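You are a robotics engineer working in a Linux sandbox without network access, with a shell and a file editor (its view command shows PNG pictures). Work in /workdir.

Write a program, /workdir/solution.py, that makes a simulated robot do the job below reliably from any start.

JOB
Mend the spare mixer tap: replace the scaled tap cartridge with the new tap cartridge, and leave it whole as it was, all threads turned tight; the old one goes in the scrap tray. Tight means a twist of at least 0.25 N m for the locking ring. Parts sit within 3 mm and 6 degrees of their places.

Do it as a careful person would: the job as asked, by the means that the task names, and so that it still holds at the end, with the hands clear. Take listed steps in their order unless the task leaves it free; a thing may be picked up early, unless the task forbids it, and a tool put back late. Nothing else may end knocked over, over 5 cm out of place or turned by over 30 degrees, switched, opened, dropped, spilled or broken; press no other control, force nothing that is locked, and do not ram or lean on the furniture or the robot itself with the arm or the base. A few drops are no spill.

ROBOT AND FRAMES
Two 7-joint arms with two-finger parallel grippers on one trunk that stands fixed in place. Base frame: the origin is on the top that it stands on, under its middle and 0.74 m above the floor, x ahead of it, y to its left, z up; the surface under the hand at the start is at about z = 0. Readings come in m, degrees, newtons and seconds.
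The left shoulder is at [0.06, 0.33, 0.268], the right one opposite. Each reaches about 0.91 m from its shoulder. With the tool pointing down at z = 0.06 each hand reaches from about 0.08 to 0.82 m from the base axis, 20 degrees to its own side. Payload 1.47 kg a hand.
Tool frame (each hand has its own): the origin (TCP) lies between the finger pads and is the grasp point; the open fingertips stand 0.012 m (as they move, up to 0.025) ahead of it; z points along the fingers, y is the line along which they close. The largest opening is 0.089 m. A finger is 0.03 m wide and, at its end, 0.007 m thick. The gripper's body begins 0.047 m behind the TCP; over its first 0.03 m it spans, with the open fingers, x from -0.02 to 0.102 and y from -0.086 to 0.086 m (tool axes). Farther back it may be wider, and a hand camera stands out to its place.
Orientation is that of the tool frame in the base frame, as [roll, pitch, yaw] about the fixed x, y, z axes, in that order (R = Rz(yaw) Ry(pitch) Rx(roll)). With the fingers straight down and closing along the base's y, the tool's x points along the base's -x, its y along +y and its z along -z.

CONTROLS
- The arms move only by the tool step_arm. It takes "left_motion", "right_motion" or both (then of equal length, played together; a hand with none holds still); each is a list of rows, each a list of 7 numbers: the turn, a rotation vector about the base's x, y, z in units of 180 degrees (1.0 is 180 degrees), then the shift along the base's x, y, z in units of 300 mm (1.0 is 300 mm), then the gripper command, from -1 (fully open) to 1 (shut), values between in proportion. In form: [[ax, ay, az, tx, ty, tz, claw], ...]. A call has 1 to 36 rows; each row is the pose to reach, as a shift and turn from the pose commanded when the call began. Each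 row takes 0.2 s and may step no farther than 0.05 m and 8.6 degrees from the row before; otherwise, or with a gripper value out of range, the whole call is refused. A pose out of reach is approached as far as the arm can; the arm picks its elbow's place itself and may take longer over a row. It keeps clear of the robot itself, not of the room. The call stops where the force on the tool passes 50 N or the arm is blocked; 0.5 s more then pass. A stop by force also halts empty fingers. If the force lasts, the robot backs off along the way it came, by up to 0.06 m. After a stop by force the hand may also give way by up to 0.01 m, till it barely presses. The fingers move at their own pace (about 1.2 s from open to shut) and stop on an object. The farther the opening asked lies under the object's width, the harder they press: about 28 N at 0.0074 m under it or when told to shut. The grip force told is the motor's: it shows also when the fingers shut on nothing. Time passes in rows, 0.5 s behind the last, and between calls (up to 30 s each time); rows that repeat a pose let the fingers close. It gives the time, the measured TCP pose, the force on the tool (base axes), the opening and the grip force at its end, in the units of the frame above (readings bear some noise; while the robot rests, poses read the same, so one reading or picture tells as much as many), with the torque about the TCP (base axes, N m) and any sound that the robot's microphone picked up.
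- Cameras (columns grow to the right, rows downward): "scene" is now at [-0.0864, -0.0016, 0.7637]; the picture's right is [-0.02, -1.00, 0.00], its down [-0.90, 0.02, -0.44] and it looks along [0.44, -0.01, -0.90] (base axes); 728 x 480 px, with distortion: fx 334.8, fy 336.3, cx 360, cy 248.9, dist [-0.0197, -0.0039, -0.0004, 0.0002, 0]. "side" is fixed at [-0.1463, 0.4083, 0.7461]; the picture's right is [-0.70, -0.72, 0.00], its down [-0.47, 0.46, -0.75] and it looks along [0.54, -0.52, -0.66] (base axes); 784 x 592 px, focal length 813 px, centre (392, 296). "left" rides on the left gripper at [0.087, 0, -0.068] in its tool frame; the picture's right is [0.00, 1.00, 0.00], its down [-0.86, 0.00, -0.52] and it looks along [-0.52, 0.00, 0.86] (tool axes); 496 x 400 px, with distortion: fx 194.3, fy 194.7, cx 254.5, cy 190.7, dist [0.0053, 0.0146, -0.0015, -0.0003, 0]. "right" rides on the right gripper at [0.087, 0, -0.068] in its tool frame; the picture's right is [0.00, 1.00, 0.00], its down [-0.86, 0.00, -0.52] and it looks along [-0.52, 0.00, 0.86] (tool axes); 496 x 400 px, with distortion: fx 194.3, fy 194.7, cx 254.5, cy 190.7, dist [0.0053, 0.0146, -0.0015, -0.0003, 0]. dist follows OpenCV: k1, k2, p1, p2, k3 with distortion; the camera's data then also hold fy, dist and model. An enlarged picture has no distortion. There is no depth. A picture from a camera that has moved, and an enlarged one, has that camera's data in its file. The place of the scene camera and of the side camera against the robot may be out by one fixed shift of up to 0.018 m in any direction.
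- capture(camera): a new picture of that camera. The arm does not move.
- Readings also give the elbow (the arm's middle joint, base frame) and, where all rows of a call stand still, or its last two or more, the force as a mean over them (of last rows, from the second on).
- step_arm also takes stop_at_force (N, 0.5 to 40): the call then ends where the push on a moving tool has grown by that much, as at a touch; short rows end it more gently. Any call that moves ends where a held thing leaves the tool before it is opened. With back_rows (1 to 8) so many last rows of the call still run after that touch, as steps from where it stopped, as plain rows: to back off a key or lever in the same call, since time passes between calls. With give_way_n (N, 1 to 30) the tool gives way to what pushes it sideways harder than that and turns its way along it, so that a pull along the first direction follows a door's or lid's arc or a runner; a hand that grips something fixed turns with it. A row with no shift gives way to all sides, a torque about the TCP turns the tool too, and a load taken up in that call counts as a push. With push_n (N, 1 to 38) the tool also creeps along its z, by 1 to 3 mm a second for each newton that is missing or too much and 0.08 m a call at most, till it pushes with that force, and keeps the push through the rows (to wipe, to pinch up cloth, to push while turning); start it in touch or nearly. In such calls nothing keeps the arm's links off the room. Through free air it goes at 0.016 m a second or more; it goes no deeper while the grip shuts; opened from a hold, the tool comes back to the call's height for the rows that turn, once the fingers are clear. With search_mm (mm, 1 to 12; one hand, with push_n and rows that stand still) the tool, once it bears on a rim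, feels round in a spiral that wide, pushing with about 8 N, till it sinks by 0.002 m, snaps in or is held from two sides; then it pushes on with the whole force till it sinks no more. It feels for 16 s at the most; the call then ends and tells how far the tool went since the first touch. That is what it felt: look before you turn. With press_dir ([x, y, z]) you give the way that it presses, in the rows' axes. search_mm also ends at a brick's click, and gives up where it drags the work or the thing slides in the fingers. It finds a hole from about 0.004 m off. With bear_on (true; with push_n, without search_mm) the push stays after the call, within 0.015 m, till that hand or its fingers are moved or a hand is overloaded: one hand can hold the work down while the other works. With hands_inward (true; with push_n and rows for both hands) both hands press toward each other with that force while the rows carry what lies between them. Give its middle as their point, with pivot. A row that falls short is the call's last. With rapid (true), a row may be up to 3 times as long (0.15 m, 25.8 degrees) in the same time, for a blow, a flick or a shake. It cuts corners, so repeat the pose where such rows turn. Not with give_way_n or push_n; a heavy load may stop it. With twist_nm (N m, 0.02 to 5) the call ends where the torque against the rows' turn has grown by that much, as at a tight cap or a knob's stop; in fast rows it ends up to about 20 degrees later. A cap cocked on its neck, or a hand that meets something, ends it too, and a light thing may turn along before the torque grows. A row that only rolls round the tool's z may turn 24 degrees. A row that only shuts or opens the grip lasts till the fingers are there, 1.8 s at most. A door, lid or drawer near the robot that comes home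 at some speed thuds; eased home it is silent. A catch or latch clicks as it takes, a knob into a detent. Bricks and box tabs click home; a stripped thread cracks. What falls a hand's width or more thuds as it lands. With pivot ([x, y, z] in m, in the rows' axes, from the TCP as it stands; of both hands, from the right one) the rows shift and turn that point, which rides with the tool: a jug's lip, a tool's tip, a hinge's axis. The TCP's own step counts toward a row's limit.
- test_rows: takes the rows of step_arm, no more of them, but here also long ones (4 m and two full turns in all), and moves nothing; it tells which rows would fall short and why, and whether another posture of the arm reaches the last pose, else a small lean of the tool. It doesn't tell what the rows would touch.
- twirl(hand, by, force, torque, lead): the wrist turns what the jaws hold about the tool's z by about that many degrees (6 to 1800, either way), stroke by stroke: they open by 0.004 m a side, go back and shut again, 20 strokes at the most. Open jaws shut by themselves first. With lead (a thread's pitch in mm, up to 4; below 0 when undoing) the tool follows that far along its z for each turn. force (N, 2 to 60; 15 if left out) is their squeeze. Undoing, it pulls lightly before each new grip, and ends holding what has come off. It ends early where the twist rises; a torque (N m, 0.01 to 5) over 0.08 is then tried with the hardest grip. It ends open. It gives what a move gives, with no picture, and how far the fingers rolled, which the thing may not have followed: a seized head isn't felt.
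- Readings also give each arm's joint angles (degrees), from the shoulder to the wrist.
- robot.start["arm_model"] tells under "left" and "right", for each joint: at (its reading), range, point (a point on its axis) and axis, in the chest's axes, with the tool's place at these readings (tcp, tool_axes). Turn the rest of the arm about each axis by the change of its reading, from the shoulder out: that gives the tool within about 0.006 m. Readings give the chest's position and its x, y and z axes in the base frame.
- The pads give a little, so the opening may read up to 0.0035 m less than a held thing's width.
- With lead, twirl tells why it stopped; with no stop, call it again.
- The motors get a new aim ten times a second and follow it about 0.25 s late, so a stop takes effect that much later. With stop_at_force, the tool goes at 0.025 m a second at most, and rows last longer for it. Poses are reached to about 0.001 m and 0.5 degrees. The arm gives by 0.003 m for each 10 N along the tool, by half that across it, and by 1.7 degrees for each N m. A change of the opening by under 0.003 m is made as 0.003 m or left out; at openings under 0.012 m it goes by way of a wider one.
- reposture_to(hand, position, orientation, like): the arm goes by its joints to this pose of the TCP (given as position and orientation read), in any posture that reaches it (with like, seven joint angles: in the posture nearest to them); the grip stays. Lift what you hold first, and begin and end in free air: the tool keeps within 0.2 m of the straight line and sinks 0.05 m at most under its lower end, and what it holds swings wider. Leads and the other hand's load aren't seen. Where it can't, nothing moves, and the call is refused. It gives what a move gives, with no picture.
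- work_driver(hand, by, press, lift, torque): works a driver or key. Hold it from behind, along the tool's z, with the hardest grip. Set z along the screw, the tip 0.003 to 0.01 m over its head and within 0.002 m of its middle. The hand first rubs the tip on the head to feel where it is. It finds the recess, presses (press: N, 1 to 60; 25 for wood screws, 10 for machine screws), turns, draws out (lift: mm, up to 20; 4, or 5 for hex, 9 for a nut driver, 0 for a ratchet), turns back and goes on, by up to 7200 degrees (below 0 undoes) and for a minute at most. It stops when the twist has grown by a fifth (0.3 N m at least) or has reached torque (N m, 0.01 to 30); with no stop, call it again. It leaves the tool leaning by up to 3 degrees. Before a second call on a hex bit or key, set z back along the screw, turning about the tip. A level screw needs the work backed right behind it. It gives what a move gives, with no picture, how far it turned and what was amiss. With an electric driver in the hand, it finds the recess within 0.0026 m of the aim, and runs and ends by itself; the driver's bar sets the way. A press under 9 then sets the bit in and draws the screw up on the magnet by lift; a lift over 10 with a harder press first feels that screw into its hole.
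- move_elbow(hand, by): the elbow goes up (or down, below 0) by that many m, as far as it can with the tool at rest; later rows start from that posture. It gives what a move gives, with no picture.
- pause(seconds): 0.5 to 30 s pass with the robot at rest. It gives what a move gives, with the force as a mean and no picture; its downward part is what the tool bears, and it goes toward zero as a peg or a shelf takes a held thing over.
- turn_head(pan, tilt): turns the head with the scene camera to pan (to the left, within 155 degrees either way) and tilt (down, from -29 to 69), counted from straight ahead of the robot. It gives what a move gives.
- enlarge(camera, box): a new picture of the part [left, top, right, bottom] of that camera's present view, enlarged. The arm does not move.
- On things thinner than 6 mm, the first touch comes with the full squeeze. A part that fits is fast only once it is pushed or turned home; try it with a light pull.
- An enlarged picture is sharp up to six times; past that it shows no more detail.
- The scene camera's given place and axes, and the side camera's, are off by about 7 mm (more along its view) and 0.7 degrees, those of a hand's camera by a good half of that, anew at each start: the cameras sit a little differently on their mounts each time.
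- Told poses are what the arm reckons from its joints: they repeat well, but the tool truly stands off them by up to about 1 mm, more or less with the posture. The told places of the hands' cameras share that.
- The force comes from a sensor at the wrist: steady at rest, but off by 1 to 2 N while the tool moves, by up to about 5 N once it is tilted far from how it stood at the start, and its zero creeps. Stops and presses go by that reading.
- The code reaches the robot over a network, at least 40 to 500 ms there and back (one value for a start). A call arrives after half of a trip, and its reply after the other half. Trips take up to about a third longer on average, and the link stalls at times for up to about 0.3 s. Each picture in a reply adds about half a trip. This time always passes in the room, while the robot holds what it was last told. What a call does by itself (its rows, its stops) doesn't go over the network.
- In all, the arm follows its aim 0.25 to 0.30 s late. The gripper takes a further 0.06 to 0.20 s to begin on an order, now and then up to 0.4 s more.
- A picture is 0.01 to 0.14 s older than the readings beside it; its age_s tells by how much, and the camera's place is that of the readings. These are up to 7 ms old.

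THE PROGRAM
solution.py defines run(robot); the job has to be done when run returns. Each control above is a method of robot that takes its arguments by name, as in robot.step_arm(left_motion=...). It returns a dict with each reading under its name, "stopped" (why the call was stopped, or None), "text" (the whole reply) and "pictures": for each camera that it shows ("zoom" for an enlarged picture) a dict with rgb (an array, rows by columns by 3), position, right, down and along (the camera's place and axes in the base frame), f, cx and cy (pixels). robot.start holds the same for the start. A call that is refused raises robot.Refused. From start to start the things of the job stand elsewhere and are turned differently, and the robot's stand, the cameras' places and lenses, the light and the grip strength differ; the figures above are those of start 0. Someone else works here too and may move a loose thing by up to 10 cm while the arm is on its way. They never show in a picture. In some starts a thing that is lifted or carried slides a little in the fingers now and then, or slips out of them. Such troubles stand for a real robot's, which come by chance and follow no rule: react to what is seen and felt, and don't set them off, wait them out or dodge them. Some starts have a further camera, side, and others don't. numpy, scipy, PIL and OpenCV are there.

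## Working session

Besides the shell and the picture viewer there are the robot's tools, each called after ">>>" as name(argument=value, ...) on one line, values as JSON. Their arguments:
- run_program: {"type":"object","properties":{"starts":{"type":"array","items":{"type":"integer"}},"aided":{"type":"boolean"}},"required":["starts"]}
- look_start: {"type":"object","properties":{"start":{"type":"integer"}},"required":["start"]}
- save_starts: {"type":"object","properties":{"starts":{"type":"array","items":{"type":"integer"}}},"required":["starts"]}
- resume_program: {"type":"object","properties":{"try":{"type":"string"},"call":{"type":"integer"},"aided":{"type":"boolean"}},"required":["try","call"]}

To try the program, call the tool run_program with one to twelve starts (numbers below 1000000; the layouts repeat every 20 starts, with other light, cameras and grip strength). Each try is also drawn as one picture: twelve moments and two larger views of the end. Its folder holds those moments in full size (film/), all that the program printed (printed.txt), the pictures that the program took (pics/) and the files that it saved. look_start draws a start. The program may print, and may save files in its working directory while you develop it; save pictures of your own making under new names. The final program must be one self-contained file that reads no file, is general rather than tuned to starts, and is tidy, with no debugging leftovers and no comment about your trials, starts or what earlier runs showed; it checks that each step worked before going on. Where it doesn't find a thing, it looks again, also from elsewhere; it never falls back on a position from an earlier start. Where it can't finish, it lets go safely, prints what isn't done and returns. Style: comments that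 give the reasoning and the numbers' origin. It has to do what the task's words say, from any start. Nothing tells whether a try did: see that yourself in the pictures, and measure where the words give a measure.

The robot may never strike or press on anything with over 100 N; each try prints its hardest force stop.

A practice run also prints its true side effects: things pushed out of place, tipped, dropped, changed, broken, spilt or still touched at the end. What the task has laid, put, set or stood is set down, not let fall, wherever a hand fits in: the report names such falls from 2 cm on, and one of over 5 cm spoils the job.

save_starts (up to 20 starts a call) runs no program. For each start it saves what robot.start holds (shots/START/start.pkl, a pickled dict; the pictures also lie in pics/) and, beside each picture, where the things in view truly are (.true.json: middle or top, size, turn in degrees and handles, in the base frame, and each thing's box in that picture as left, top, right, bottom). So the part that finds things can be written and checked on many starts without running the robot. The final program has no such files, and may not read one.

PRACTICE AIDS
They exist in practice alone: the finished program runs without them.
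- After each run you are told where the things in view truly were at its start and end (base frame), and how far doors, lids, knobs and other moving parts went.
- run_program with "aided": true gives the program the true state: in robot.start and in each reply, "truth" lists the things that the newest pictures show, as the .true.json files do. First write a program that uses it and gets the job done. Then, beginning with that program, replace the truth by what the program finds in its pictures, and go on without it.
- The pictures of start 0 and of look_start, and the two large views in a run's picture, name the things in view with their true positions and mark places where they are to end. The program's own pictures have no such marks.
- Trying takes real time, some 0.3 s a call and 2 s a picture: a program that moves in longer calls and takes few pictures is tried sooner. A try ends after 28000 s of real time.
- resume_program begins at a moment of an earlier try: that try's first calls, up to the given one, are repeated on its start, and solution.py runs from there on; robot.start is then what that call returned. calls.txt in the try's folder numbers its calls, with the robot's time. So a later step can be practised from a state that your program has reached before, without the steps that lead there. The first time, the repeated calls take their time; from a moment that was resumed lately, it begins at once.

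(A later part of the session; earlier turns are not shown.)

View /workdir/pics/a.png

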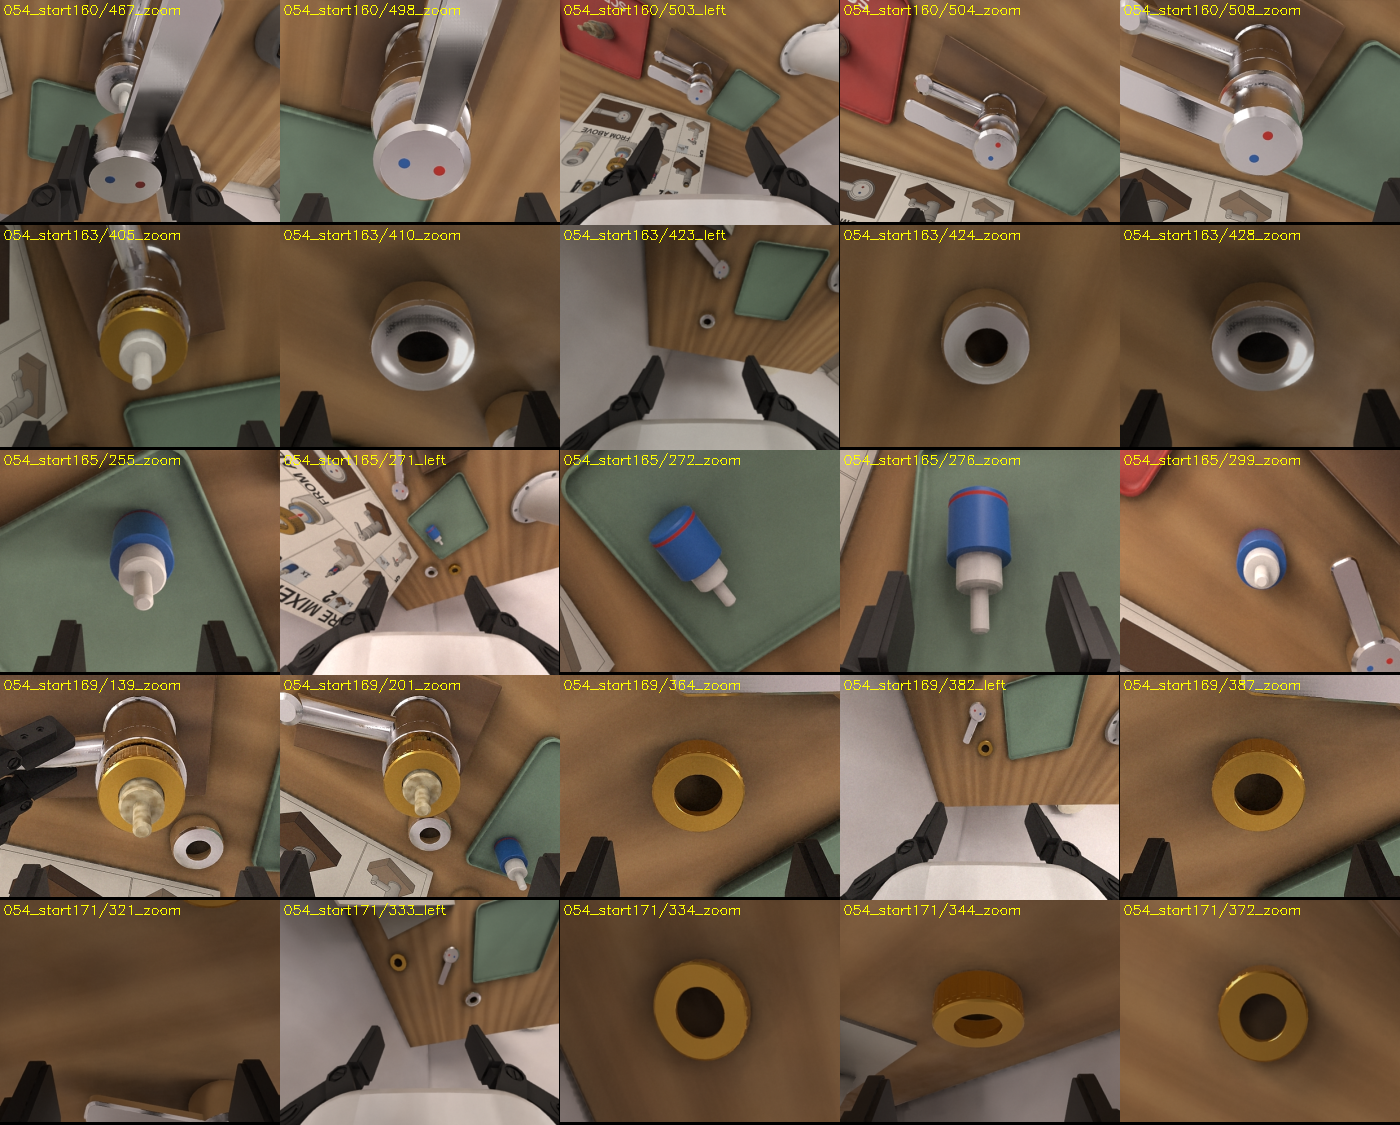

